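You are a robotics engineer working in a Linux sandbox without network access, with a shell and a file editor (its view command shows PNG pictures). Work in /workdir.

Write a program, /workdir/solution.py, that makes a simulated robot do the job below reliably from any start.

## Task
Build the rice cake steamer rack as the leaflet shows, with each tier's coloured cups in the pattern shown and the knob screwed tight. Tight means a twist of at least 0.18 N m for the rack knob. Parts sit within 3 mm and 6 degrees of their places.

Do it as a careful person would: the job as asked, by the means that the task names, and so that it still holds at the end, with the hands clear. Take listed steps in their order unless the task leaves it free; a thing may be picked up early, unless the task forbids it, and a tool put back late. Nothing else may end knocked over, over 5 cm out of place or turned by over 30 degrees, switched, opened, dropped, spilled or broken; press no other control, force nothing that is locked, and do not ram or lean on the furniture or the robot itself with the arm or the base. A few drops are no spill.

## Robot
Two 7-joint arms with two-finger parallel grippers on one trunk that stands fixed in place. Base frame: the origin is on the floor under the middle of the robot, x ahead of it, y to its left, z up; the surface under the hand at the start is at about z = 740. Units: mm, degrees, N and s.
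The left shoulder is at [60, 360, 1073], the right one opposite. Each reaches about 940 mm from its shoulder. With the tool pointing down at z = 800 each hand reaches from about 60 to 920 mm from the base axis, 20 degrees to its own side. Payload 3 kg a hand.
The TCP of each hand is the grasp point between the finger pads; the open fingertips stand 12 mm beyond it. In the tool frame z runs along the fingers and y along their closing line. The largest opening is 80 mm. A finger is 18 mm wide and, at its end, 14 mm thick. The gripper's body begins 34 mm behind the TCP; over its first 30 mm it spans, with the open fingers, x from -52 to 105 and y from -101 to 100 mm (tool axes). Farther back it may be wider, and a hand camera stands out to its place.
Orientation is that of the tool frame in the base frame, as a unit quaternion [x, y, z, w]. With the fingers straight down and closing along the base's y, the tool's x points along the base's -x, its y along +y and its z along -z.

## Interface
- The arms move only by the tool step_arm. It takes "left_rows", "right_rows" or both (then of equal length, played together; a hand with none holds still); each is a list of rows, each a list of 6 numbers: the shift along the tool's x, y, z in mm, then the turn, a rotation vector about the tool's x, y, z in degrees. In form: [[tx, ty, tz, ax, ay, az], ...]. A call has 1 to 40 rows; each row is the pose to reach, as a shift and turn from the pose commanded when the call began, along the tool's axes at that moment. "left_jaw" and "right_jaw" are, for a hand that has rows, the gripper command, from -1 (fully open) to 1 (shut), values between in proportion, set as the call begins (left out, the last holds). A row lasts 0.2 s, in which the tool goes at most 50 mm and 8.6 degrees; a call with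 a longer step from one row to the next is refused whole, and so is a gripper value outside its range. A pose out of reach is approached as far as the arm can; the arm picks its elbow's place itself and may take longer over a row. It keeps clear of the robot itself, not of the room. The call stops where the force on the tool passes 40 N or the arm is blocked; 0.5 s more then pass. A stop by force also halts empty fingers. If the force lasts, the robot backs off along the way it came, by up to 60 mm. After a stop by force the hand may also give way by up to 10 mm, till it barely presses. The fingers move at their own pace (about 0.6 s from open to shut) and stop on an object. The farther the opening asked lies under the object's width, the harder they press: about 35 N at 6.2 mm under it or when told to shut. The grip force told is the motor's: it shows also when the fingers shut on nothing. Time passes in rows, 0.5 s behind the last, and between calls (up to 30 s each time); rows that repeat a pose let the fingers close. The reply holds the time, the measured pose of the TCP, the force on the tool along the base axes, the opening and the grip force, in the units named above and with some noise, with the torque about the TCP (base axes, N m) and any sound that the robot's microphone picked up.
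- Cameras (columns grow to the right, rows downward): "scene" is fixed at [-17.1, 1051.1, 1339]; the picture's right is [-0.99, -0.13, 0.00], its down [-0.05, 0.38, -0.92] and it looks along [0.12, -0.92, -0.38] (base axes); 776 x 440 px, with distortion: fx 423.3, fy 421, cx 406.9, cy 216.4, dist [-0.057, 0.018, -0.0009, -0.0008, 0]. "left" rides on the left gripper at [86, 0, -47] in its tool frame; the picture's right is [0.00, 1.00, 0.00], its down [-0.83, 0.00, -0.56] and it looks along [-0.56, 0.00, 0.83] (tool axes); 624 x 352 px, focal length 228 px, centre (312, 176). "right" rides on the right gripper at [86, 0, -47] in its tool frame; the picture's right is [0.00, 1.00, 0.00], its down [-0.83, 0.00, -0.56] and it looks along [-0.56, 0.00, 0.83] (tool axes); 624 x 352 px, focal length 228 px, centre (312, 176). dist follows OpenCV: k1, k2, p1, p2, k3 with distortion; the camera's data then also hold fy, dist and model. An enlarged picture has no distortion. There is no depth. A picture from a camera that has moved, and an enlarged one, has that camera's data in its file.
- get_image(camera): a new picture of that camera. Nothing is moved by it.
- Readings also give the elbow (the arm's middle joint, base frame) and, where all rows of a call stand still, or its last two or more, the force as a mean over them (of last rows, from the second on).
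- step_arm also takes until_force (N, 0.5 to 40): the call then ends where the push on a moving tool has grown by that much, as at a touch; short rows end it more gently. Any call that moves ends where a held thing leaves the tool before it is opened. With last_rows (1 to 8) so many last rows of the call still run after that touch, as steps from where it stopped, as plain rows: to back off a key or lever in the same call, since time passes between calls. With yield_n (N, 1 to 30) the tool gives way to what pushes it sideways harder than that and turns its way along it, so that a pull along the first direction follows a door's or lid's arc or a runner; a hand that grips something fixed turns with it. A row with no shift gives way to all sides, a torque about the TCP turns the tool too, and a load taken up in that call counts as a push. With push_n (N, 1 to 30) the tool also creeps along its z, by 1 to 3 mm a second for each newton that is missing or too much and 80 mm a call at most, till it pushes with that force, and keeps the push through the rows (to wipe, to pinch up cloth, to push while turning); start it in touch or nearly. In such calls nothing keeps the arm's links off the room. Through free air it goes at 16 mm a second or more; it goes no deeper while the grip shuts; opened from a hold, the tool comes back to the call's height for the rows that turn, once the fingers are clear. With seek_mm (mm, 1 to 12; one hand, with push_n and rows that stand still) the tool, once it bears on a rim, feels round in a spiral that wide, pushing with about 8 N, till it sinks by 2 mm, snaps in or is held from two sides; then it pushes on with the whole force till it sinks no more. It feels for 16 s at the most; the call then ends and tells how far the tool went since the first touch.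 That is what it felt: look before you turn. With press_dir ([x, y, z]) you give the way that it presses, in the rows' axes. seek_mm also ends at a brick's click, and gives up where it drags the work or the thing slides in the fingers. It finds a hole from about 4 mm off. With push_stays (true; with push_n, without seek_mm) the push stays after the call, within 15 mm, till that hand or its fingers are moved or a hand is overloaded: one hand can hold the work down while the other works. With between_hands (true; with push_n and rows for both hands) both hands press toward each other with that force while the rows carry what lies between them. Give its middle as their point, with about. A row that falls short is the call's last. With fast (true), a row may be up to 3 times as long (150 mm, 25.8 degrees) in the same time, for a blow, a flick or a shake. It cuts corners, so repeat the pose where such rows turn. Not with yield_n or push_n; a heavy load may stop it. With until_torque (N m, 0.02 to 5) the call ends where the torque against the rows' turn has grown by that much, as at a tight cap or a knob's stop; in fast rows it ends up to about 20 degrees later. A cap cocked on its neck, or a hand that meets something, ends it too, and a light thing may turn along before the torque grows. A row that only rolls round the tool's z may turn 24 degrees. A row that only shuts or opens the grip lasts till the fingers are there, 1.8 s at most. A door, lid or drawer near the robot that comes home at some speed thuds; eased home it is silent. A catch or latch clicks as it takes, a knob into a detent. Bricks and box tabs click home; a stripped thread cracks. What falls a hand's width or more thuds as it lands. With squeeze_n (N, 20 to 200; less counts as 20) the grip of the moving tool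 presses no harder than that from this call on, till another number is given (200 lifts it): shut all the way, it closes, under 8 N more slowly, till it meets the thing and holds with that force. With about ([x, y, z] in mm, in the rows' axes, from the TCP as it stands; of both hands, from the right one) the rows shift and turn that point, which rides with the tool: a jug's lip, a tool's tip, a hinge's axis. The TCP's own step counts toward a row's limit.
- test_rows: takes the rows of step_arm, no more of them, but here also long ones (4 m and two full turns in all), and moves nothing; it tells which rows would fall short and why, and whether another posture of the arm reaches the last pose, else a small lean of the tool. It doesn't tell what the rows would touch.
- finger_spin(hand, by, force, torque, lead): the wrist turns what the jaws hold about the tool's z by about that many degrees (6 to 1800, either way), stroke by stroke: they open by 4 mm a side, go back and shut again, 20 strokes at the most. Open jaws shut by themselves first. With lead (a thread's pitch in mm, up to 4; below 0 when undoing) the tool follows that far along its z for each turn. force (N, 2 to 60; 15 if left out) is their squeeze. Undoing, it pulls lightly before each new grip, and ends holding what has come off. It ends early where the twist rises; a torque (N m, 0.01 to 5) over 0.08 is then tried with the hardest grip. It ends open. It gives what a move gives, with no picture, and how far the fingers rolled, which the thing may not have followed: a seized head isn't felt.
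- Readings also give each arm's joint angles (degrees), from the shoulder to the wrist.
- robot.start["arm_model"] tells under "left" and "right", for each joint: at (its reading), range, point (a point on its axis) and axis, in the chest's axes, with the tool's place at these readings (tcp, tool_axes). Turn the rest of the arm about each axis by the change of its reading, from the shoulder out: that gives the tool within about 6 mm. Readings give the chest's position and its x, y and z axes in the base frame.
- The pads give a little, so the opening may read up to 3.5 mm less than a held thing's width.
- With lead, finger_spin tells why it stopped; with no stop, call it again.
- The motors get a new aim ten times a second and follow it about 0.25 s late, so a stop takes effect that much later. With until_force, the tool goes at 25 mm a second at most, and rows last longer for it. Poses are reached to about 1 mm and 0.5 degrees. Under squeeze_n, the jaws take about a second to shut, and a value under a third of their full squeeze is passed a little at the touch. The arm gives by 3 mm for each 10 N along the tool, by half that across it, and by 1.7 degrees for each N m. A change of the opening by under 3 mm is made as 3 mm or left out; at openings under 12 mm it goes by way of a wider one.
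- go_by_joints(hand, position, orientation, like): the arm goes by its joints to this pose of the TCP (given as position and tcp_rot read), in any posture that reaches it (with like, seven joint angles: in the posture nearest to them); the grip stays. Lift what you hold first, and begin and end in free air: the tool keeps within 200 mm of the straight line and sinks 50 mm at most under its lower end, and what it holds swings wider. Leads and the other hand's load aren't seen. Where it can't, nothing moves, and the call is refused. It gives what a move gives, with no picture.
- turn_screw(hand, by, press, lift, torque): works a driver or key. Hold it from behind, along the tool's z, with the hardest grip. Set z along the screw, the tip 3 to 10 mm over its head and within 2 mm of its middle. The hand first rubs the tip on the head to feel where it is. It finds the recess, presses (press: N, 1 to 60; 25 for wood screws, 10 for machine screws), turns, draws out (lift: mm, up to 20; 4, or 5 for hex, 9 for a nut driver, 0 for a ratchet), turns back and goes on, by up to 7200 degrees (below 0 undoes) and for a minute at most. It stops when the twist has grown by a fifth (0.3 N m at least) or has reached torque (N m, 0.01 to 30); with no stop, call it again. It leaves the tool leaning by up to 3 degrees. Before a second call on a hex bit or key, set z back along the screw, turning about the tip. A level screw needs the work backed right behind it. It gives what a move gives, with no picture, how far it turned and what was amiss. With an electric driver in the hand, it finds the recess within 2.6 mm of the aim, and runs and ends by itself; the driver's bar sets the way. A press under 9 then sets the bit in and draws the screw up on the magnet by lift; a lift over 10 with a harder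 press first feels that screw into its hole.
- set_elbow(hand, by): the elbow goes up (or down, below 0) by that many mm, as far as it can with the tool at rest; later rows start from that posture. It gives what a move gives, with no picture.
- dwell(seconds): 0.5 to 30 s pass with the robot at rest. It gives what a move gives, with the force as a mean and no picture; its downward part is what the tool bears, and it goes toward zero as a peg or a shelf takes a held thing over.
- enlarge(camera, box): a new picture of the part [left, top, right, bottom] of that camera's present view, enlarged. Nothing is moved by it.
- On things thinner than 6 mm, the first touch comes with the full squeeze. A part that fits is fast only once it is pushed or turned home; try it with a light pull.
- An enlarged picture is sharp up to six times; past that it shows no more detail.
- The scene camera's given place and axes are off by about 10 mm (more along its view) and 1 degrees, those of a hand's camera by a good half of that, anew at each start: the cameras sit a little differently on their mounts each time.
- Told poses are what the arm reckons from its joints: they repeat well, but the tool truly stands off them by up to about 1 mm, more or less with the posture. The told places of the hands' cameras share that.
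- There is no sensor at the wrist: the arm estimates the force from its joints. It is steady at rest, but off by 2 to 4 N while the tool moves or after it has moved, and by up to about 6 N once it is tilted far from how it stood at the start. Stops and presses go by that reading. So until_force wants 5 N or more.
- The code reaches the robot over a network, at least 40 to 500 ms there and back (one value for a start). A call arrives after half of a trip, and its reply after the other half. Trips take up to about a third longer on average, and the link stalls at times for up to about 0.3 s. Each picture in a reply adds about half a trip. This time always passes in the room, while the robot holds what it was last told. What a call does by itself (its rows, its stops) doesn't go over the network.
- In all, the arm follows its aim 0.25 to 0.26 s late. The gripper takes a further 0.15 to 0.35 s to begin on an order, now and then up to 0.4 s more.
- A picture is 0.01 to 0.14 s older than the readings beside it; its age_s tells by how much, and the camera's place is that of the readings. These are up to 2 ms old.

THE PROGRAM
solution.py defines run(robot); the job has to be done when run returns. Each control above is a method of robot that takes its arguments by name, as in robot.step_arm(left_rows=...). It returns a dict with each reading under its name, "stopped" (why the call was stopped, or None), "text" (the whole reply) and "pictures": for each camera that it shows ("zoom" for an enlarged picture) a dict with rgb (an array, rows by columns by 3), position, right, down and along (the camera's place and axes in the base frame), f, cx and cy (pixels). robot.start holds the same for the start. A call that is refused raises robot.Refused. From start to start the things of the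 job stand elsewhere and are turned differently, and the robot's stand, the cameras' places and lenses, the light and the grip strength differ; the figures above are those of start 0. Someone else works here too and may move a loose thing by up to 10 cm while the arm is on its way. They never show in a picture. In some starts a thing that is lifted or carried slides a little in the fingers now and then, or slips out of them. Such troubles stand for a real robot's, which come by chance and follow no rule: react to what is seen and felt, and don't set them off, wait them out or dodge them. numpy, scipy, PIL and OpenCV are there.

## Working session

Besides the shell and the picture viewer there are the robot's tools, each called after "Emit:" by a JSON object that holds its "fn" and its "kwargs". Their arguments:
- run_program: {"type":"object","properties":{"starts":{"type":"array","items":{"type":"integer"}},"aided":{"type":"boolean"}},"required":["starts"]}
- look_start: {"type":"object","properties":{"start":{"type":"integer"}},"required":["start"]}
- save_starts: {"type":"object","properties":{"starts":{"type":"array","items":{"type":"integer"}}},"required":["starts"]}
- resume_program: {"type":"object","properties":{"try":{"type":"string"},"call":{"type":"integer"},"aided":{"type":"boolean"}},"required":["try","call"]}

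Start 0 reads:
time_s: 0.0
left_position: [581.9, 277.7, 1015.2]
left_tcp_rot: [0.0, 1.0, 0.0, 0.0]
left_ft_force: [0.0, 0.0, 0.0]
left_moment: [0.0, 0.0, 0.0]
left_finger_gap: 80.0
left_gripper_force: 0.0
left_joint angles: [6.3, 0.4, 2.7, 126.8, 0.0, 52.9, 9.0]
left_elbow: [143.1, 346.8, 1388.1]
right_position: [638.7, -232.1, 1075.8]
right_tcp_rot: [-0.001, 1.0, 0.0, 0.0]
right_ft_force: [0.0, 0.0, 0.0]
right_moment: [0.0, 0.0, 0.0]
right_finger_gap: 80.0
right_gripper_force: 0.1
right_joint angles: [7.9, 7.5, 4.8, 108.3, -0.7, 64.2, 12.9]
right_elbow: [181.0, -336.0, 1376.0]
chest position: [-0.0, -0.1, 1072.9]
chest axes: [[1.0, 0.0004, 0.0], [-0.0004, 1.0, 0.0], [0.0, 0.0, 1.0]]
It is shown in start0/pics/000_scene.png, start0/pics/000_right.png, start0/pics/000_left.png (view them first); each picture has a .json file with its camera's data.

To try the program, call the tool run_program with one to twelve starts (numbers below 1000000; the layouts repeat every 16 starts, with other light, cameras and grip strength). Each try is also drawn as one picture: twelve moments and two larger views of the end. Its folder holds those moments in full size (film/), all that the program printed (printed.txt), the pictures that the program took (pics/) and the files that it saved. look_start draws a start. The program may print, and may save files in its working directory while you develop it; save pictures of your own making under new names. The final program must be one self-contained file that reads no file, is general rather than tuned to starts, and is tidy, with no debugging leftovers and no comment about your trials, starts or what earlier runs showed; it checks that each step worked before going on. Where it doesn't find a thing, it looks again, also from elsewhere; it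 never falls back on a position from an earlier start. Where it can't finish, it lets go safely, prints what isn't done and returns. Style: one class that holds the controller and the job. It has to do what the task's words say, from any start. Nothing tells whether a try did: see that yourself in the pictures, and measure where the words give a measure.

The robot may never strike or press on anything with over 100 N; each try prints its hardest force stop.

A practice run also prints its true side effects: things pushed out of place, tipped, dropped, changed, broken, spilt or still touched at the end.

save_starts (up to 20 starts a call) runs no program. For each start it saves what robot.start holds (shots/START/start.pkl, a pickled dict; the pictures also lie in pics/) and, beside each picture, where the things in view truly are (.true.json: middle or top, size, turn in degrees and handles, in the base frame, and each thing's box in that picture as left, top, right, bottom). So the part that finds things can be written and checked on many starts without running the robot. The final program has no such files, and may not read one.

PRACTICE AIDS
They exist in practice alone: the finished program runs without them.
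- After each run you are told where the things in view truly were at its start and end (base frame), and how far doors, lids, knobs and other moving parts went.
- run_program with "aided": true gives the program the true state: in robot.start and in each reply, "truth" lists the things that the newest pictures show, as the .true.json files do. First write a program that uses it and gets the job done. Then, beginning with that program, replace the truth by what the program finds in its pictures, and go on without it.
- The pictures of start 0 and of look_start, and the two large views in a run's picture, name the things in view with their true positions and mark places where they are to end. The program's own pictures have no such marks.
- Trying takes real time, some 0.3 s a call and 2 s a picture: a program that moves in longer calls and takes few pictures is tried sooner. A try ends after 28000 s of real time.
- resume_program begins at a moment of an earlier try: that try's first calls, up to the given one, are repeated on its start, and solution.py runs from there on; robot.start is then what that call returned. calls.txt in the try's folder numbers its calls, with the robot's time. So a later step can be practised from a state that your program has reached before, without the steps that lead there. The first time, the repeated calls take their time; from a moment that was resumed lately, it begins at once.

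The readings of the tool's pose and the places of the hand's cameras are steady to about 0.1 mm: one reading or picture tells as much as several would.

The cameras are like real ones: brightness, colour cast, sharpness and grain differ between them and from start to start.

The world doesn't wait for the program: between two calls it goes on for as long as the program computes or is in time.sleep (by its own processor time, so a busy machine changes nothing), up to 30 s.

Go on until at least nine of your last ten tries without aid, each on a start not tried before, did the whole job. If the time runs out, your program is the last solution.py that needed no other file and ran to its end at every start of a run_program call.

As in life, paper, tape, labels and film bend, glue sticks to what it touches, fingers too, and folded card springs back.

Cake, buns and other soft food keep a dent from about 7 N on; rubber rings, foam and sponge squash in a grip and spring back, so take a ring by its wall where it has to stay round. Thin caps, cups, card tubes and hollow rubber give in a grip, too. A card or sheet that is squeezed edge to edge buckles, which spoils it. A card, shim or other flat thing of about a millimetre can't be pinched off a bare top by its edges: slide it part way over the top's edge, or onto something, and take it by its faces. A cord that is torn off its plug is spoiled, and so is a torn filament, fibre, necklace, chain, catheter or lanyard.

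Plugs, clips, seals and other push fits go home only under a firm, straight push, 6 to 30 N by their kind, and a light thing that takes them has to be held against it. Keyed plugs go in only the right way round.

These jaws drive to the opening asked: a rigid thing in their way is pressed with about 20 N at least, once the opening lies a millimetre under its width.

```bash
cd /workdir; ls -laR . | head -60; cat start0/pics/*.json; nproc; free -g; python3 -V; pip list 2>/dev/null
```

```text
.:
total 16
drwxr-xr-x  4 agent agent 4096 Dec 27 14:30 .
drwxr-xr-x 22 root  root  4096 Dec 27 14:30 ..
drwxr-xr-x  2 agent agent 4096 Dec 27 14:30 pics
drwxr-xr-x  3 agent agent 4096 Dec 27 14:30 start0

./pics:
total 8
drwxr-xr-x 2 agent agent 4096 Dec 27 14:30 .
drwxr-xr-x 4 agent agent 4096 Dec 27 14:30 ..

./start0:
total 12
drwxr-xr-x 3 agent agent 4096 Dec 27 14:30 .
drwxr-xr-x 4 agent agent 4096 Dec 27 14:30 ..
drwxr-xr-x 2 agent agent 4096 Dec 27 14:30 pics

./start0/pics:
total 1152
drwxr-xr-x 2 agent agent   4096 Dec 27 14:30 .
drwxr-xr-x 3 agent agent   4096 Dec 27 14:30 ..
-rw-r--r-- 1 agent agent    195 Jan  1  1970 000_left.json
-rw-r--r-- 1 agent agent 282734 Jan  1  1970 000_left.png
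-rw-r--r-- 1 agent agent    196 Jan  1  1970 000_right.json
-rw-r--r-- 1 agent agent 361315 Jan  1  1970 000_right.png
-rw-r--r-- 1 agent agent    276 Jan  1  1970 000_scene.json
-rw-r--r-- 1 agent agent 504912 Jan  1  1970 000_scene.png
{"position": [495.8, 278.0, 1063.6], "right": [0.0005, 1.0, -0.0005], "down": [0.8277, -0.0001, 0.5612], "along": [0.5612, -0.0007, -0.8277], "f": 228.4, "cx": 312.0, "cy": 176.0, "age_s": 0.085}{"position": [553.2, -231.9, 1122.7], "right": [-0.0009, 1.0, -0.0014], "down": [0.8274, 0.0015, 0.5616], "along": [0.5616, -0.0006, -0.8274], "f": 228.4, "cx": 312.0, "cy": 176.0, "age_s": 0.084}{"position": [-17.1, 1051.1, 1339.0], "right": [-0.9915, -0.1298, 0.0], "down": [-0.0496, 0.3786, -0.9242], "along": [0.1199, -0.9164, -0.3819], "f": 423.3, "cx": 406.9, "cy": 216.4, "fy": 421.0, "dist": [-0.057, 0.018, -0.0009, -0.0008, 0], "model": "radial", "age_s": 0.092}2
               total        used        free      shared  buff/cache   available
Mem:               3           0           3           0           0           3
Swap:              0           0           0
Python 3.13.15
```

View /workdir/start0/pics/000_scene.png

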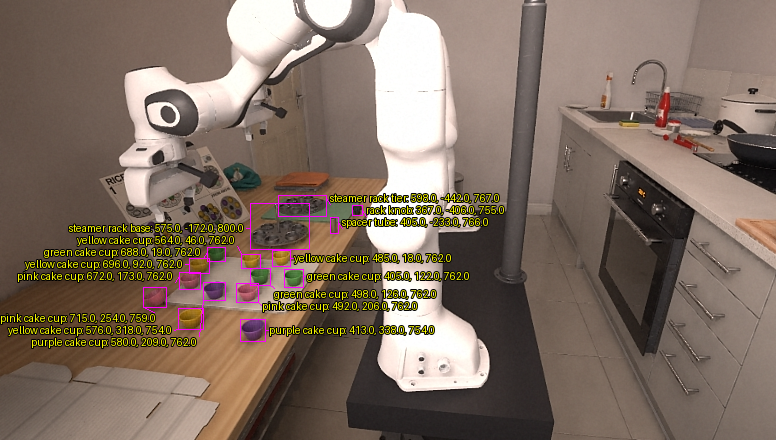

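View /workdir/start0/pics/000_right.png

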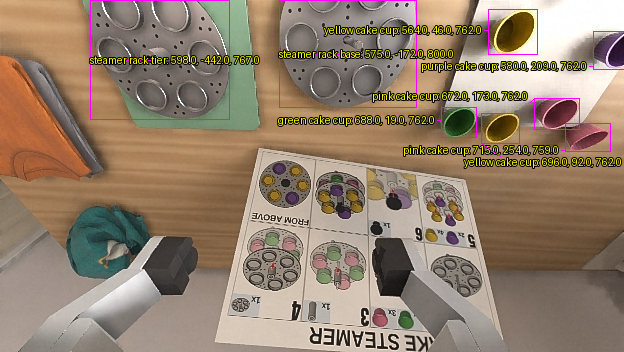

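View /workdir/start0/pics/000_left.png

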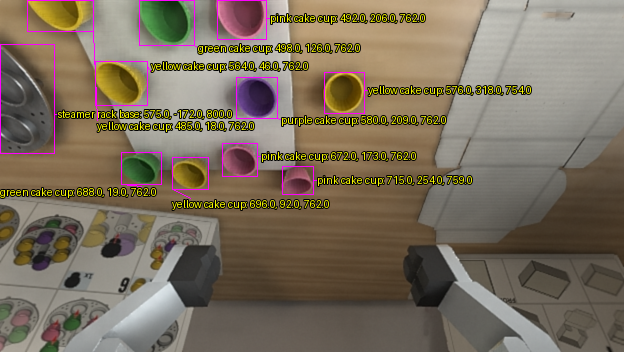

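Emit:
{"fn": "save_starts", "kwargs": {"starts": [0,1,2,3,4,5,6,7,8,9,10,11,12,13,14,15]}}

```text
shots/0: start.pkl, pics/000_scene.true.json, pics/000_right.true.json, pics/000_left.true.json
shots/1: start.pkl, pics/000_scene.true.json, pics/000_right.true.json, pics/000_left.true.json
shots/2: start.pkl, pics/000_scene.true.json, pics/000_right.true.json, pics/000_left.true.json
shots/3: start.pkl, pics/000_scene.true.json, pics/000_right.true.json, pics/000_left.true.json
shots/4: start.pkl, pics/000_scene.true.json, pics/000_right.true.json, pics/000_left.true.json
shots/5: start.pkl, pics/000_scene.true.json, pics/000_right.true.json, pics/000_left.true.json
shots/6: start.pkl, pics/000_scene.true.json, pics/000_right.true.json, pics/000_left.true.json
shots/7: start.pkl, pics/000_scene.true.json, pics/000_right.true.json, pics/000_left.true.json
shots/8: start.pkl, pics/000_scene.true.json, pics/000_right.true.json, pics/000_left.true.json
shots/9: start.pkl, pics/000_scene.true.json, pics/000_right.true.json, pics/000_left.true.json
shots/10: start.pkl, pics/000_scene.true.json, pics/000_right.true.json, pics/000_left.true.json
shots/11: start.pkl, pics/000_scene.true.json, pics/000_right.true.json, pics/000_left.true.json
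shots/12: start.pkl, pics/000_scene.true.json, pics/000_right.true.json, pics/000_left.true.json
shots/13: start.pkl, pics/000_scene.true.json, pics/000_right.true.json, pics/000_left.true.json
shots/14: start.pkl, pics/000_scene.true.json, pics/000_right.true.json, pics/000_left.true.json
shots/15: start.pkl, pics/000_scene.true.json, pics/000_right.true.json, pics/000_left.true.json
```

```bash
cd /workdir; ls -R shots/0; cat shots/0/pics/000_scene.true.json; python3 -c "
import pickle
d=pickle.load(open('shots/0/start.pkl','rb'))
for k,v in d.items():
    if k=='pictures':
        for c,p in v.items(): print(c,{a:(b if a!='rgb' else b.shape) for a,b in p.items()})
    else: print(k,v)
import cv2,scipy,numpy;print(cv2.__version__,scipy.__version__,numpy.__version__)
"; python3 -c "import matplotlib; print(matplotlib.__version__)"; python3 -c "import sklearn"; python3 -c "import torch"; which gcc g++
```

```text
shots/0:
pics
start.pkl

shots/0/pics:
000_left.json
000_left.png
000_left.true.json
000_right.json
000_right.png
000_right.true.json
000_scene.json
000_scene.png
000_scene.true.json
{"time_s": 0.0, "things": [{"name": "steamer rack base", "centre": [575.0, -172.0, 800.0], "size": [190.0, 190.0, 120.0], "yaw": -87.0, "tilt": 0, "foot_top_z": [740.0, 860.0], "box": [250, 203, 309, 249]}, {"name": "pink cake cup", "centre": [672.0, 173.0, 762.0], "size": [49.0, 47.0, 28.0], "yaw": -108.0, "tilt": 0, "foot_top_z": [748.0, 776.0], "box": [179, 272, 200, 289]}, {"name": "green cake cup", "centre": [405.0, 122.0, 762.0], "size": [49.0, 47.0, 28.0], "yaw": 64.0, "tilt": 0, "foot_top_z": [748.0, 776.0], "box": [284, 269, 303, 287]}, {"name": "pink cake cup", "centre": [715.0, 254.0, 759.0], "size": [49.0, 47.0, 28.0], "yaw": 135.0, "tilt": 21, "foot_top_z": [734.0, 783.0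], "box": [143, 287, 166, 307]}, {"name": "green cake cup", "centre": [498.0, 126.0, 762.0], "size": [49.0, 47.0, 28.0], "yaw": -90.0, "tilt": 0, "foot_top_z": [748.0, 776.0], "box": [250, 268, 270, 285]}, {"name": "pink cake cup", "centre": [492.0, 206.0, 762.0], "size": [49.0, 47.0, 28.0], "yaw": 55.0, "tilt": 0, "foot_top_z": [748.0, 776.0], "box": [236, 283, 258, 302]}, {"name": "green cake cup", "centre": [688.0, 19.0, 762.0], "size": [49.0, 47.0, 28.0], "yaw": 125.0, "tilt": 0, "foot_top_z": [748.0, 776.0], "box": [207, 247, 225, 261]}, {"name": "yellow cake cup", "centre": [485.0, 18.0, 762.0], "size": [49.0, 47.0, 28.0], "yaw": 95.0, "tilt": 0, "foot_top_z": [748.0, 776.0], "box": [272, 250, 290, 266]}, {"name": "yellow cake cup", "centre": [696.0, 92.0, 762.0], "size": [49.0, 47.0, 28.0], "yaw": 6.0, "tilt": 0, "foot_top_z": [748.0, 776.0], "box": [189, 258, 209, 273]}, {"name": "purple cake cup", "centre": [413.0, 338.0, 754.0], "size": [49.0, 47.0, 28.0], "yaw": -49.0, "tilt": 0, "foot_top_z": [740.0, 768.0], "box": [240, 319, 265, 341]}, {"name": "yellow cake cup", "centre": [564.0, 46.0, 762.0], "size": [49.0, 47.0, 28.0], "yaw": -172.0, "tilt": 0, "foot_top_z": [748.0, 776.0], "box": [241, 254, 260, 268]}, {"name": "yellow cake cup", "centre": [576.0, 318.0, 754.0], "size": [49.0, 47.0, 28.0], "yaw": -161.0, "tilt": 0, "foot_top_z": [740.0, 768.0], "box": [178, 308, 203, 329]}, {"name": "purple cake cup", "centre": [580.0, 209.0, 762.0], "size": [49.0, 47.0, 28.0], "yaw": -90.0, "tilt": 0, "foot_top_z": [748.0, 776.0], "box": [203, 282, 225, 300]}, {"name": "spacer tube", "centre": [405.0, -233.0, 766.0], "size": [22.0, 21.0, 52.0], "yaw": 18.0, "tilt": 0, "foot_top_z": [740.0, 792.0], "box": [330, 217, 338, 233]}, {"name": "steamer rack tier", "centre": [598.0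, -442.0, 767.0], "size": [190.0, 190.0, 38.0], "yaw": 29.0, "tilt": 0, "foot_top_z": [748.0, 786.0], "box": [278, 195, 326, 216]}, {"name": "rack knob", "centre": [367.0, -406.0, 755.0], "size": [36.0, 36.0, 30.0], "yaw": -8.0, "tilt": 0, "foot_top_z": [740.0, 770.0], "box": [352, 205, 362, 215]}]}stopped None
text time_s: 0.0
left_position: [581.9, 277.7, 1015.2]
left_tcp_rot: [0.0, 1.0, 0.0, 0.0]
left_ft_force: [0.0, 0.0, 0.0]
left_moment: [0.0, 0.0, 0.0]
left_finger_gap: 80.0
left_gripper_force: 0.0
left_joint angles: [6.3, 0.4, 2.7, 126.8, 0.0, 52.9, 9.0]
left_elbow: [143.1, 346.8, 1388.1]
right_position: [638.7, -232.1, 1075.8]
right_tcp_rot: [-0.001, 1.0, 0.0, 0.0]
right_ft_force: [0.0, 0.0, 0.0]
right_moment: [0.0, 0.0, 0.0]
right_finger_gap: 80.0
right_gripper_force: 0.1
right_joint angles: [7.9, 7.5, 4.8, 108.3, -0.7, 64.2, 12.9]
right_elbow: [181.0, -336.0, 1376.0]
chest position: [-0.0, -0.1, 1072.9]
chest axes: [[1.0, 0.0004, 0.0], [-0.0004, 1.0, 0.0], [0.0, 0.0, 1.0]]
time_s 0.0
left_position [581.9, 277.7, 1015.2]
left_tcp_rot [0.0, 1.0, 0.0, 0.0]
left_ft_force [0.0, 0.0, 0.0]
left_moment [0.0, 0.0, 0.0]
left_finger_gap 80.0
left_gripper_force 0.0
left_joint angles [6.3, 0.4, 2.7, 126.8, 0.0, 52.9, 9.0]
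left_elbow [143.1, 346.8, 1388.1]
right_position [638.7, -232.1, 1075.8]
right_tcp_rot [-0.001, 1.0, 0.0, 0.0]
right_ft_force [0.0, 0.0, 0.0]
right_moment [0.0, 0.0, 0.0]
right_finger_gap 80.0
right_gripper_force 0.1
right_joint angles [7.9, 7.5, 4.8, 108.3, -0.7, 64.2, 12.9]
right_elbow [181.0, -336.0, 1376.0]
chest position [-0.0, -0.1, 1072.9]
chest axes [[1.0, 0.0004, 0.0], [-0.0004, 1.0, 0.0], [0.0, 0.0, 1.0]]
scene {'position': array([ -17.1, 1051.1, 1339. ]), 'right': array([-0.9915, -0.1298,  0.    ]), 'down': array([-0.0496,  0.3786, -0.9242]), 'along': array([ 0.1199, -0.9164, -0.3819]), 'f': 423.3, 'cx': 406.9, 'cy': 216.4, 'fy': 421.0, 'dist': array([-0.057 ,  0.018 , -0.0009, -0.0008,  0.    ]), 'model': 'radial', 'age_s': 0.092, 'rgb': (440, 776, 3)}
right {'position': array([ 553.2, -231.9, 1122.7]), 'right': array([-9.0e-04,  1.0e+00, -1.4e-03]), 'down': array([0.8274, 0.0015, 0.5616]), 'along': array([ 5.616e-01, -6.000e-04, -8.274e-01]), 'f': 228.4, 'cx': 312.0, 'cy': 176.0, 'age_s': 0.084, 'rgb': (352, 624, 3)}
left {'position': array([ 495.8,  278. , 1063.6]), 'right': array([ 5.e-04,  1.e+00, -5.e-04]), 'down': array([ 8.277e-01, -1.000e-04,  5.612e-01]), 'along': array([ 5.612e-01, -7.000e-04, -8.277e-01]), 'f': 228.4, 'cx': 312.0, 'cy': 176.0, 'age_s': 0.085, 'rgb': (352, 624, 3)}
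arm_model {'left': {'at': [6.34, 0.36, 2.68, 126.77, -0.03, 52.89, 9.03], 'range': [[-164.0, 164.0], [-99.0, 99.0], [-164.0, 164.0], [6.0, 174.0], [-164.0, 164.0], [-33.0, 179.0], [-209.0, 119.0]], 'point': [[60.0, 360.0, 0.0], [60.0, 360.0, 0.0], [62.0, 359.8, 316.0], [143.4, 346.9, 315.5], [495.0, 291.0, 149.5], [495.0, 291.0, 149.5], [581.9, 277.2, 42.5]], 'axis': [[0.0, 0.0, -1.0], [0.1104, 0.9939, 0.0], [-0.0062, 0.0007, -1.0], [0.1567, 0.9876, -0.0003], [-0.7875, 0.1251, 0.6035], [0.1571, 0.9876, 0.0002], [0.0001, -0.0002, 1.0]], 'slides': [False, False, False, False, False, False, False], 'tcp': [581.9, 277.2, -57.5], 'tool_axes': [[-1.0, 0.0002, 0.0001], [0.0002, 1.0, 0.0002], [-0.0001, 0.0002, -1.0]]}, 'right': {'at': [7.87, 7.5, 4.79, 108.31, -0.73, 64.23, 12.87], 'range': [[-164.0, 164.0], [-99.0, 99.0], [-164.0, 164.0], [6.0, 174.0], [-164.0, 164.0], [-33.0, 179.0], [-209.0, 119.0]], 'point': [[60.0, -360.0, 0.0], [60.0, -360.0, 0.0], [100.9, -354.3, 313.3], [180.7, -336.4, 302.6], [552.9, -252.0, 209.8], [552.9, -252.0, 209.8], [638.6, -232.3, 102.7]], 'axis': [[0.0, 0.0, 1.0], [-0.1369, 0.9906, 0.0], [0.1293, 0.0179, 0.9914], [-0.2185, 0.9758, 0.0109], [0.8776, 0.2014, -0.4351], [-0.2239, 0.9746, -0.0005], [-0.0002, -0.0006, -1.0]], 'slides': [False, False, False, False, False, False, False], 'tcp': [638.6, -232.4, 2.7], 'tool_axes': [[-1.0, -0.0013, 0.0002], [-0.0013, 1.0, -0.0006], [-0.0002, -0.0006, -1.0]]}}
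4.12.0 1.16.1 2.3.5Traceback (most recent call last):
  File "<string>", line 1, in <module>
    import matplotlib; print(matplotlib.__version__)
    ^^^^^^^^^^^^^^^^^
ModuleNotFoundError: No module named 'matplotlib'
Traceback (most recent call last):
  File "<string>", line 1, in <module>
    import sklearn
ModuleNotFoundError: No module named 'sklearn'
Traceback (most recent call last):
  File "<string>", line 1, in <module>
    import torch
ModuleNotFoundError: No module named 'torch'
which: no gcc in (/usr/local/sbin:/usr/local/bin:/usr/sbin:/usr/bin:/sbin:/bin)
which: no g++ in (/usr/local/sbin:/usr/local/bin:/usr/sbin:/usr/bin:/sbin:/bin)
```

```bash
cd /workdir; mkdir -p tmp; cat > tmp/mont.py <<'E'
import pickle,cv2,numpy as np,json
for g in range(4):
    rows=[]
    for s in range(4*g,4*g+4):
        d=pickle.load(open(f'shots/{s}/start.pkl','rb'))
        p=d['pictures']
        a=cv2.resize(p['scene']['rgb'],(621,352))
        r=np.hstack([a,p['left']['rgb'][::-1,::-1],p['right']['rgb'][::-1,::-1]]).copy()
        cv2.putText(r,str(s),(5,25),0,1,(255,0,0),2)
        rows.append(r)
    cv2.imwrite(f'tmp/m{g}.png',np.vstack(rows)[:,:,::-1])
for s in range(16):
    d=pickle.load(open(f'shots/{s}/start.pkl','rb'))
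    print('==',s,d['left_position'],d['right_position'],d['chest position'])
    seen={}
    for c in ['scene','left','right']:
        for t in json.load(open(f'shots/{s}/pics/000_{c}.true.json'))['things']:
            seen[(t['name'],tuple(t['centre']))]=t
    cups=[]
    for k,t in sorted(seen.items()):
        if 'cup' in k[0]: cups.append(f"{k[0][:2]}{[int(v) for v in t['centre']]}"+(f"T{t['tilt']}" if t['tilt'] else '')); sz=t['size']
        else: print('  ',k[0],t['centre'],t['size'],t['yaw'],t['tilt'],t['foot_top_z'])
    print('  ',len(cups),sz,' '.join(cups).replace(', ',','))
E
python3 tmp/mont.py
```

```text
== 0 [581.9, 277.7, 1015.2] [638.7, -232.1, 1075.8] [-0.0, -0.1, 1072.9]
   rack knob [367.0, -406.0, 755.0] [36.0, 36.0, 30.0] -8.0 0 [740.0, 770.0]
   spacer tube [405.0, -233.0, 766.0] [22.0, 21.0, 52.0] 18.0 0 [740.0, 792.0]
   steamer rack base [575.0, -172.0, 800.0] [190.0, 190.0, 120.0] -87.0 0 [740.0, 860.0]
   steamer rack tier [598.0, -442.0, 767.0] [190.0, 190.0, 38.0] 29.0 0 [748.0, 786.0]
   12 [49.0, 47.0, 28.0] gr[405,122,762] gr[498,126,762] gr[688,19,762] pi[492,206,762] pi[672,173,762] pi[715,254,759]T21 pu[413,338,754] pu[580,209,762] ye[485,18,762] ye[564,46,762] ye[576,318,754] ye[696,92,762]
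== 1 [511.2, 394.4, 1053.8] [573.5, -156.8, 988.6] [0.0, 0.1, 1073.2]
   rack knob [360.0, -304.0, 763.0] [36.0, 36.0, 30.0] 57.0 0 [748.0, 778.0]
   spacer tube [350.0, -181.0, 750.0] [22.0, 21.0, 52.0] -2.0 90 [736.0, 765.0]
   steamer rack base [552.0, -80.0, 800.0] [190.0, 190.0, 120.0] -101.0 0 [740.0, 860.0]
   steamer rack tier [537.0, -360.0, 767.0] [190.0, 190.0, 38.0] -94.0 0 [748.0, 786.0]
   12 [49.0, 47.0, 28.0] gr[306,117,754] gr[619,97,759]T25 gr[661,194,762] pi[326,304,759]T25 pi[377,219,762] pi[677,365,758]T17 pu[464,429,754] pu[541,313,762] ye[349,401,754] ye[474,96,759]T24 ye[591,401,754] ye[813,223,754]
== 2 [440.8, 349.6, 1094.2] [517.8, -91.7, 1067.5] [-0.0, -0.1, 1073.0]
   spacer tube [435.0, -458.0, 774.0] [22.0, 21.0, 52.0] -94.0 0 [748.0, 800.0]
   steamer rack base [575.0, -103.0, 800.0] [190.0, 190.0, 120.0] -91.0 0 [740.0, 860.0]
   steamer rack tier [518.0, -315.0, 767.0] [190.0, 190.0, 38.0] 3.0 0 [748.0, 786.0]
   wide white board [546.0, 151.0, 744.0] [250.0, 330.0, 8.0] -92.0 0 [740.0, 748.0]
   12 [49.0, 47.0, 28.0] gr[409,58,762] gr[504,152,762] gr[556,376,754] pi[386,227,762] pi[496,219,762] pi[562,73,762] pu[473,379,754] pu[591,232,762] ye[422,156,762] ye[501,69,762] ye[675,142,762] ye[874,214,754]
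== 3 [564.0, 358.9, 1026.9] [555.3, -153.4, 1041.8] [0.1, 0.1, 1073.0]
   rack knob [358.0, -375.0, 755.0] [36.0, 36.0, 30.0] -35.0 0 [740.0, 770.0]
   steamer rack base [572.0, -77.0, 800.0] [190.0, 190.0, 120.0] -101.0 0 [740.0, 860.0]
   steamer rack tier [595.0, -336.0, 767.0] [190.0, 190.0, 38.0] 6.0 0 [748.0, 786.0]
   wide white board [550.0, 230.0, 744.0] [250.0, 330.0, 8.0] -90.0 0 [740.0, 748.0]
   12 [49.0, 47.0, 28.0] gr[373,135,759]T20 gr[520,164,762] gr[726,312,759]T20 pi[458,434,754] pi[547,456,754] pi[591,230,762] pu[424,300,762] pu[591,313,762] ye[425,230,762] ye[497,243,762] ye[591,147,762] ye[709,152,762]
== 4 [498.6, 472.6, 1043.8] [514.3, 7.8, 1090.1] [0.2, 0.1, 1073.1]
   spacer tube [355.0, 18.0, 766.0] [22.0, 21.0, 52.0] 173.0 0 [740.0, 792.0]
   steamer rack base [492.0, 1.0, 800.0] [190.0, 190.0, 120.0] -81.0 0 [740.0, 860.0]
   steamer rack tier [501.0, -233.0, 767.0] [190.0, 190.0, 38.0] -178.0 0 [748.0, 786.0]Traceback (most recent call last):
  File "/workdir/tmp/mont.py", line 22, in <module>
    else: print('  ',k[0],t['centre'],t['size'],t['yaw'],t['tilt'],t['foot_top_z'])
                                      ~^^^^^^^^
KeyError: 'size'
```

View /workdir/tmp/m0.png

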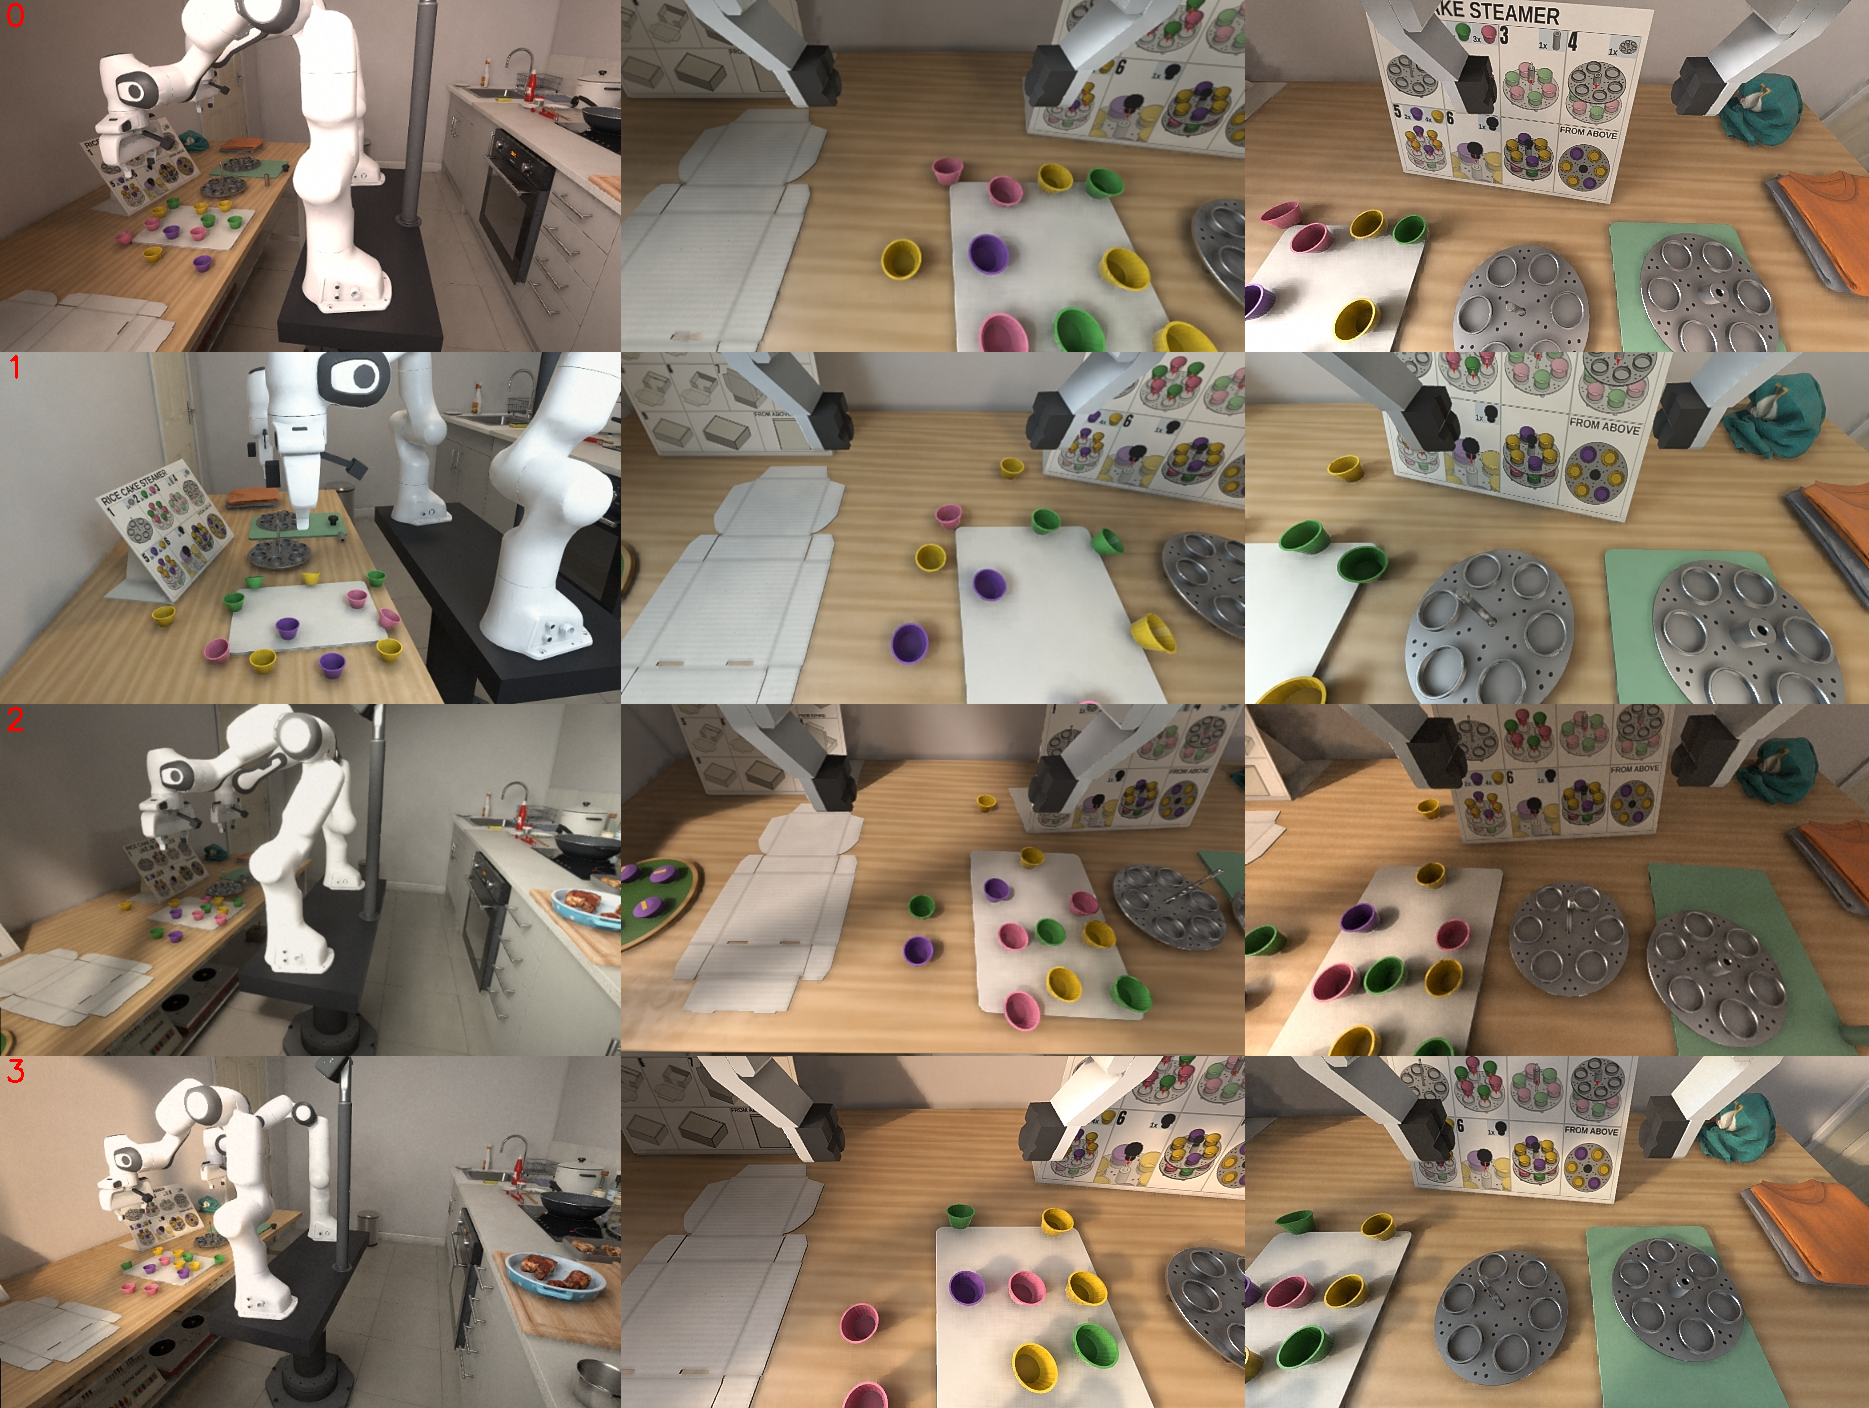

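```bash
cd /workdir; sed -i "s/else: print('  ',k\[0\],t\['centre'\],t\['size'\],t\['yaw'\],t\['tilt'\],t\['foot_top_z'\])/else: print('  ',k[0],t['centre'],t.get('size'),t.get('yaw'),t.get('tilt'),t.get('foot_top_z'))/" tmp/mont.py; python3 tmp/mont.py | sed -n '26,200p' | sed 's/\.0//g'
```

```text
   spacer tube [355, 18, 766] [22, 21, 52] 173 0 [740, 792]
   steamer rack base [492, 1, 800] [190, 190, 120] -81 0 [740, 860]
   steamer rack tier [501, -233, 767] [190, 190, 38] -178 0 [748, 786]
   white cake box right side [468, 649, 741] None None None None
   12 [49, 47, 28] gr[273,186,759]T19 gr[291,451,754] gr[709,335,754] pi[276,374,759]T25 pi[376,475,754] pi[606,211,762] pu[390,337,762] pu[492,363,762] ye[326,280,762] ye[414,186,762] ye[492,197,762] ye[581,298,762]
== 5 [443.3, 444.1, 1035.6] [634.8, -29, 1085.9] [0, 0, 1073.1]
   rack knob [566, -116, 755] [36, 36, 30] 55 0 [740, 770]
   spacer tube [446, -112, 766] [22, 21, 52] 85 0 [740, 792]
   steamer rack base [579, 29, 800] [190, 190, 120] -89 0 [740, 860]
   steamer rack tier [616, -330, 767] [190, 190, 38] 8 0 [748, 786]
   12 [49, 47, 28] gr[488,285,762] gr[520,206,762] gr[672,293,762] pi[484,409,758]T19 pi[608,211,762] pi[702,466,754] pu[572,355,762] pu[653,366,762] ye[353,211,758]T19 ye[403,465,754] ye[416,308,762] ye[598,475,754]
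== 6 [435.2, 361.2, 1081.1] [484.4, -39.6, 998.1] [-0.1, 0.1, 1072.9]
   green board [512, -235, 744] [220, 330, 8] -97 0 [740, 748]
   spacer tube [370, -63, 750] [22, 21, 52] -2 90 [737, 764]
   steamer rack base [557, 62, 800] [190, 190, 120] -92 0 [740, 860]
   steamer rack tier [567, -242, 767] [190, 190, 38] -87 0 [748, 786]
   12 [49, 47, 28] gr[316,253,754] gr[392,510,754] gr[638,212,762] pi[541,330,762] pi[592,556,754] pi[634,339,762] pu[400,406,762] pu[541,413,762] ye[375,330,762] ye[441,210,762] ye[541,247,762] ye[763,384,754]
== 7 [495.6, 453.7, 1038.7] [548.5, 8.3, 1053.6] [-0, 0.1, 1072.9]
   rack knob [259, -207, 755] [36, 36, 30] 174 0 [740, 770]
   spacer tube [272, -292, 766] [22, 21, 52] 177 0 [740, 792]
   steamer rack base [477, 73, 800] [190, 190, 120] -83 0 [740, 860]
   steamer rack tier [425, -165, 767] [190, 190, 38] 93 0 [748, 786]
   12 [49, 47, 28] gr[271,225,758]T18 gr[562,226,762] gr[660,304,754] pi[401,343,762] pi[403,536,754] pi[688,394,754] pu[491,413,762] pu[606,506,754] ye[260,379,754] ye[408,247,762] ye[491,247,762] ye[561,387,762]
== 8 [442.8, 343.5, 1012.5] [482.6, -45.9, 1019] [0, 0.1, 1072.8]
   rack knob [427, -172, 763] [36, 36, 30] 96 0 [748, 778]
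   spacer tube [396, 144, 766] [22, 21, 52] -119 0 [740, 792]
   steamer rack base [616, 49, 800] [190, 190, 120] -86 0 [740, 860]
   steamer rack tier [591, -164, 767] [190, 190, 38] 0 0 [748, 786]
   12 [49, 47, 28] gr[506,409,762] gr[689,256,762] gr[834,363,754] pi[391,232,762] pi[454,329,762] pi[674,413,762] pu[591,413,762] pu[700,521,754] ye[373,332,758]T19 ye[495,231,762] ye[596,210,762] ye[844,455,754]
== 9 [553.9, 193.2, 1013.5] [505.2, -227.6, 995.9] [0.1, 0, 1073.1]
   rack knob [392, -470, 763] [36, 36, 30] 138 0 [748, 778]
   spacer tube [709, -242, 766] [22, 21, 52] -7 0 [740, 792]
   steamer rack base [586, -167, 800] [190, 190, 120] -90 0 [740, 860]
   steamer rack tier [605, -425, 767] [190, 190, 38] -72 0 [748, 786]
   12 [49, 47, 28] gr[390,8,762] gr[508,102,762] gr[824,208,754] pi[541,22,762] pi[621,318,754] pi[795,116,754] pu[487,184,762] pu[591,213,762] ye[401,228,762] ye[623,-4,759]T25 ye[674,215,762] ye[698,60,762]
== 10 [480.2, 388.8, 1082.7] [581.8, -5.5, 1077.8] [-0.2, 0.1, 1073.1]
   spacer tube [381, -45, 766] [22, 21, 52] 66 0 [740, 792]
   steamer rack base [583, 44, 800] [190, 190, 120] -82 0 [740, 860]
   steamer rack tier [622, -247, 767] [190, 190, 38] -88 0 [748, 786]
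   wide white board [529, 325, 744] [250, 330, 8] -90 0 [740, 748]
   12 [49, 47, 28] gr[353,210,759]T21 gr[428,292,762] gr[660,226,762] pi[451,414,762] pi[652,462,759]T20 pi[687,386,762] pu[489,519,754] pu[571,408,762] ye[355,396,759]T24 ye[481,201,762] ye[572,258,762] ye[721,511,754]
== 11 [410.1, 452.1, 1040.8] [623.5, -28.6, 993.8] [-0.1, 0.2, 1073.2]
   steamer leaflet [787, 11, 873] [420, 193, 265] -88 0 [740, 1005]
   steamer rack base [513, 69, 800] [190, 190, 120] -86 0 [740, 860]
   steamer rack tier [487, -272, 767] [190, 190, 38] 18 0 [748, 786]
   wide white board [450, 330, 744] [250, 330, 8] -90 0 [740, 748]
   12 [49, 47, 28] gr[305,527,754] gr[409,330,762] gr[612,219,762] pi[294,213,762] pi[496,336,762] pi[585,465,759]T22 pu[355,416,762] pu[492,413,762] ye[414,523,754] ye[419,252,762] ye[537,245,762] ye[601,360,762]
== 12 [377.2, 427.3, 1085.8] [630, 8.3, 994.1] [0, 0.1, 1073.1]
   rack knob [332, -52, 755] [36, 36, 30] -71 0 [740, 770]
   spacer tube [315, -395, 766] [22, 21, 52] 1 0 [740, 792]
   steamer rack base [518, 59, 800] [190, 190, 120] -90 0 [740, 860]
   steamer rack tier [543, -232, 767] [190, 190, 38] 178 0 [748, 786]
   12 [49, 47, 28] gr[277,368,762] gr[331,219,762] gr[578,218,762] pi[400,532,754] pi[542,392,762] pi[568,309,762] pu[315,444,762] pu[472,406,762] ye[255,439,759]T21 ye[478,205,762] ye[670,504,754] ye[766,418,754]
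== 13 [456.4, 405.7, 1095.5] [507.5, -85.2, 1005.2] [0, -0.1, 1072.9]
   rack knob [354, -12, 755] [36, 36, 30] -109 0 [740, 770]
   spacer tube [297, -303, 750] [22, 21, 52] -89 90 [736, 765]
   steamer rack base [529, 12, 800] [190, 190, 120] -97 0 [740, 860]
   steamer rack tier [618, -285, 767] [190, 190, 38] -176 0 [748, 786]
   12 [49, 47, 28] gr[445,535,754] gr[578,540,754] gr[617,208,762] pi[401,450,762] pi[611,287,762] pi[810,390,754] pu[326,236,759]T24 pu[541,413,762] ye[310,460,754] ye[414,209,762] ye[442,289,762] ye[719,404,754]
== 14 [482.6, 254.2, 1051.4] [619.4, -168.6, 1050.5] [-0.1, 0.1, 1073]
   rack knob [337, -154, 755] [36, 36, 30] -90 0 [740, 770]
   spacer tube [676, -196, 766] [22, 21, 52] 135 0 [740, 792]
   steamer rack base [531, -109, 800] [190, 190, 120] -95 0 [740, 860]
   steamer rack tier [402, -489, 766] [190, 190, 38] -88 5 [739, 794]
   12 [49, 47, 28] gr[336,298,762] gr[387,98,762] gr[796,201,754] pi[411,356,754] pi[577,60,762] pi[652,142,762] pu[324,192,759]T22 pu[541,263,762] ye[422,195,762] ye[467,61,762] ye[644,258,762] ye[672,384,754]
== 15 [408.2, 433.5, 1085.8] [485.3, 13, 1063] [0.2, 0, 1072.9]
   spacer tube [323, 59, 766] [22, 21, 52] 180 0 [740, 792]
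   steamer rack base [513, 82, 800] [190, 190, 120] -102 0 [740, 860]
   steamer rack tier [502, -188, 767] [190, 190, 38] -82 0 [748, 786]
   wide white board [450, 380, 744] [250, 330, 8] -90 0 [740, 748]
   12 [49, 47, 28] gr[266,266,754] gr[408,380,762] gr[644,571,754] pi[466,586,754] pi[476,336,762] pi[733,504,754] pu[340,580,754] pu[491,463,762] ye[315,426,762] ye[500,258,762] ye[592,418,762] ye[687,395,754]
```

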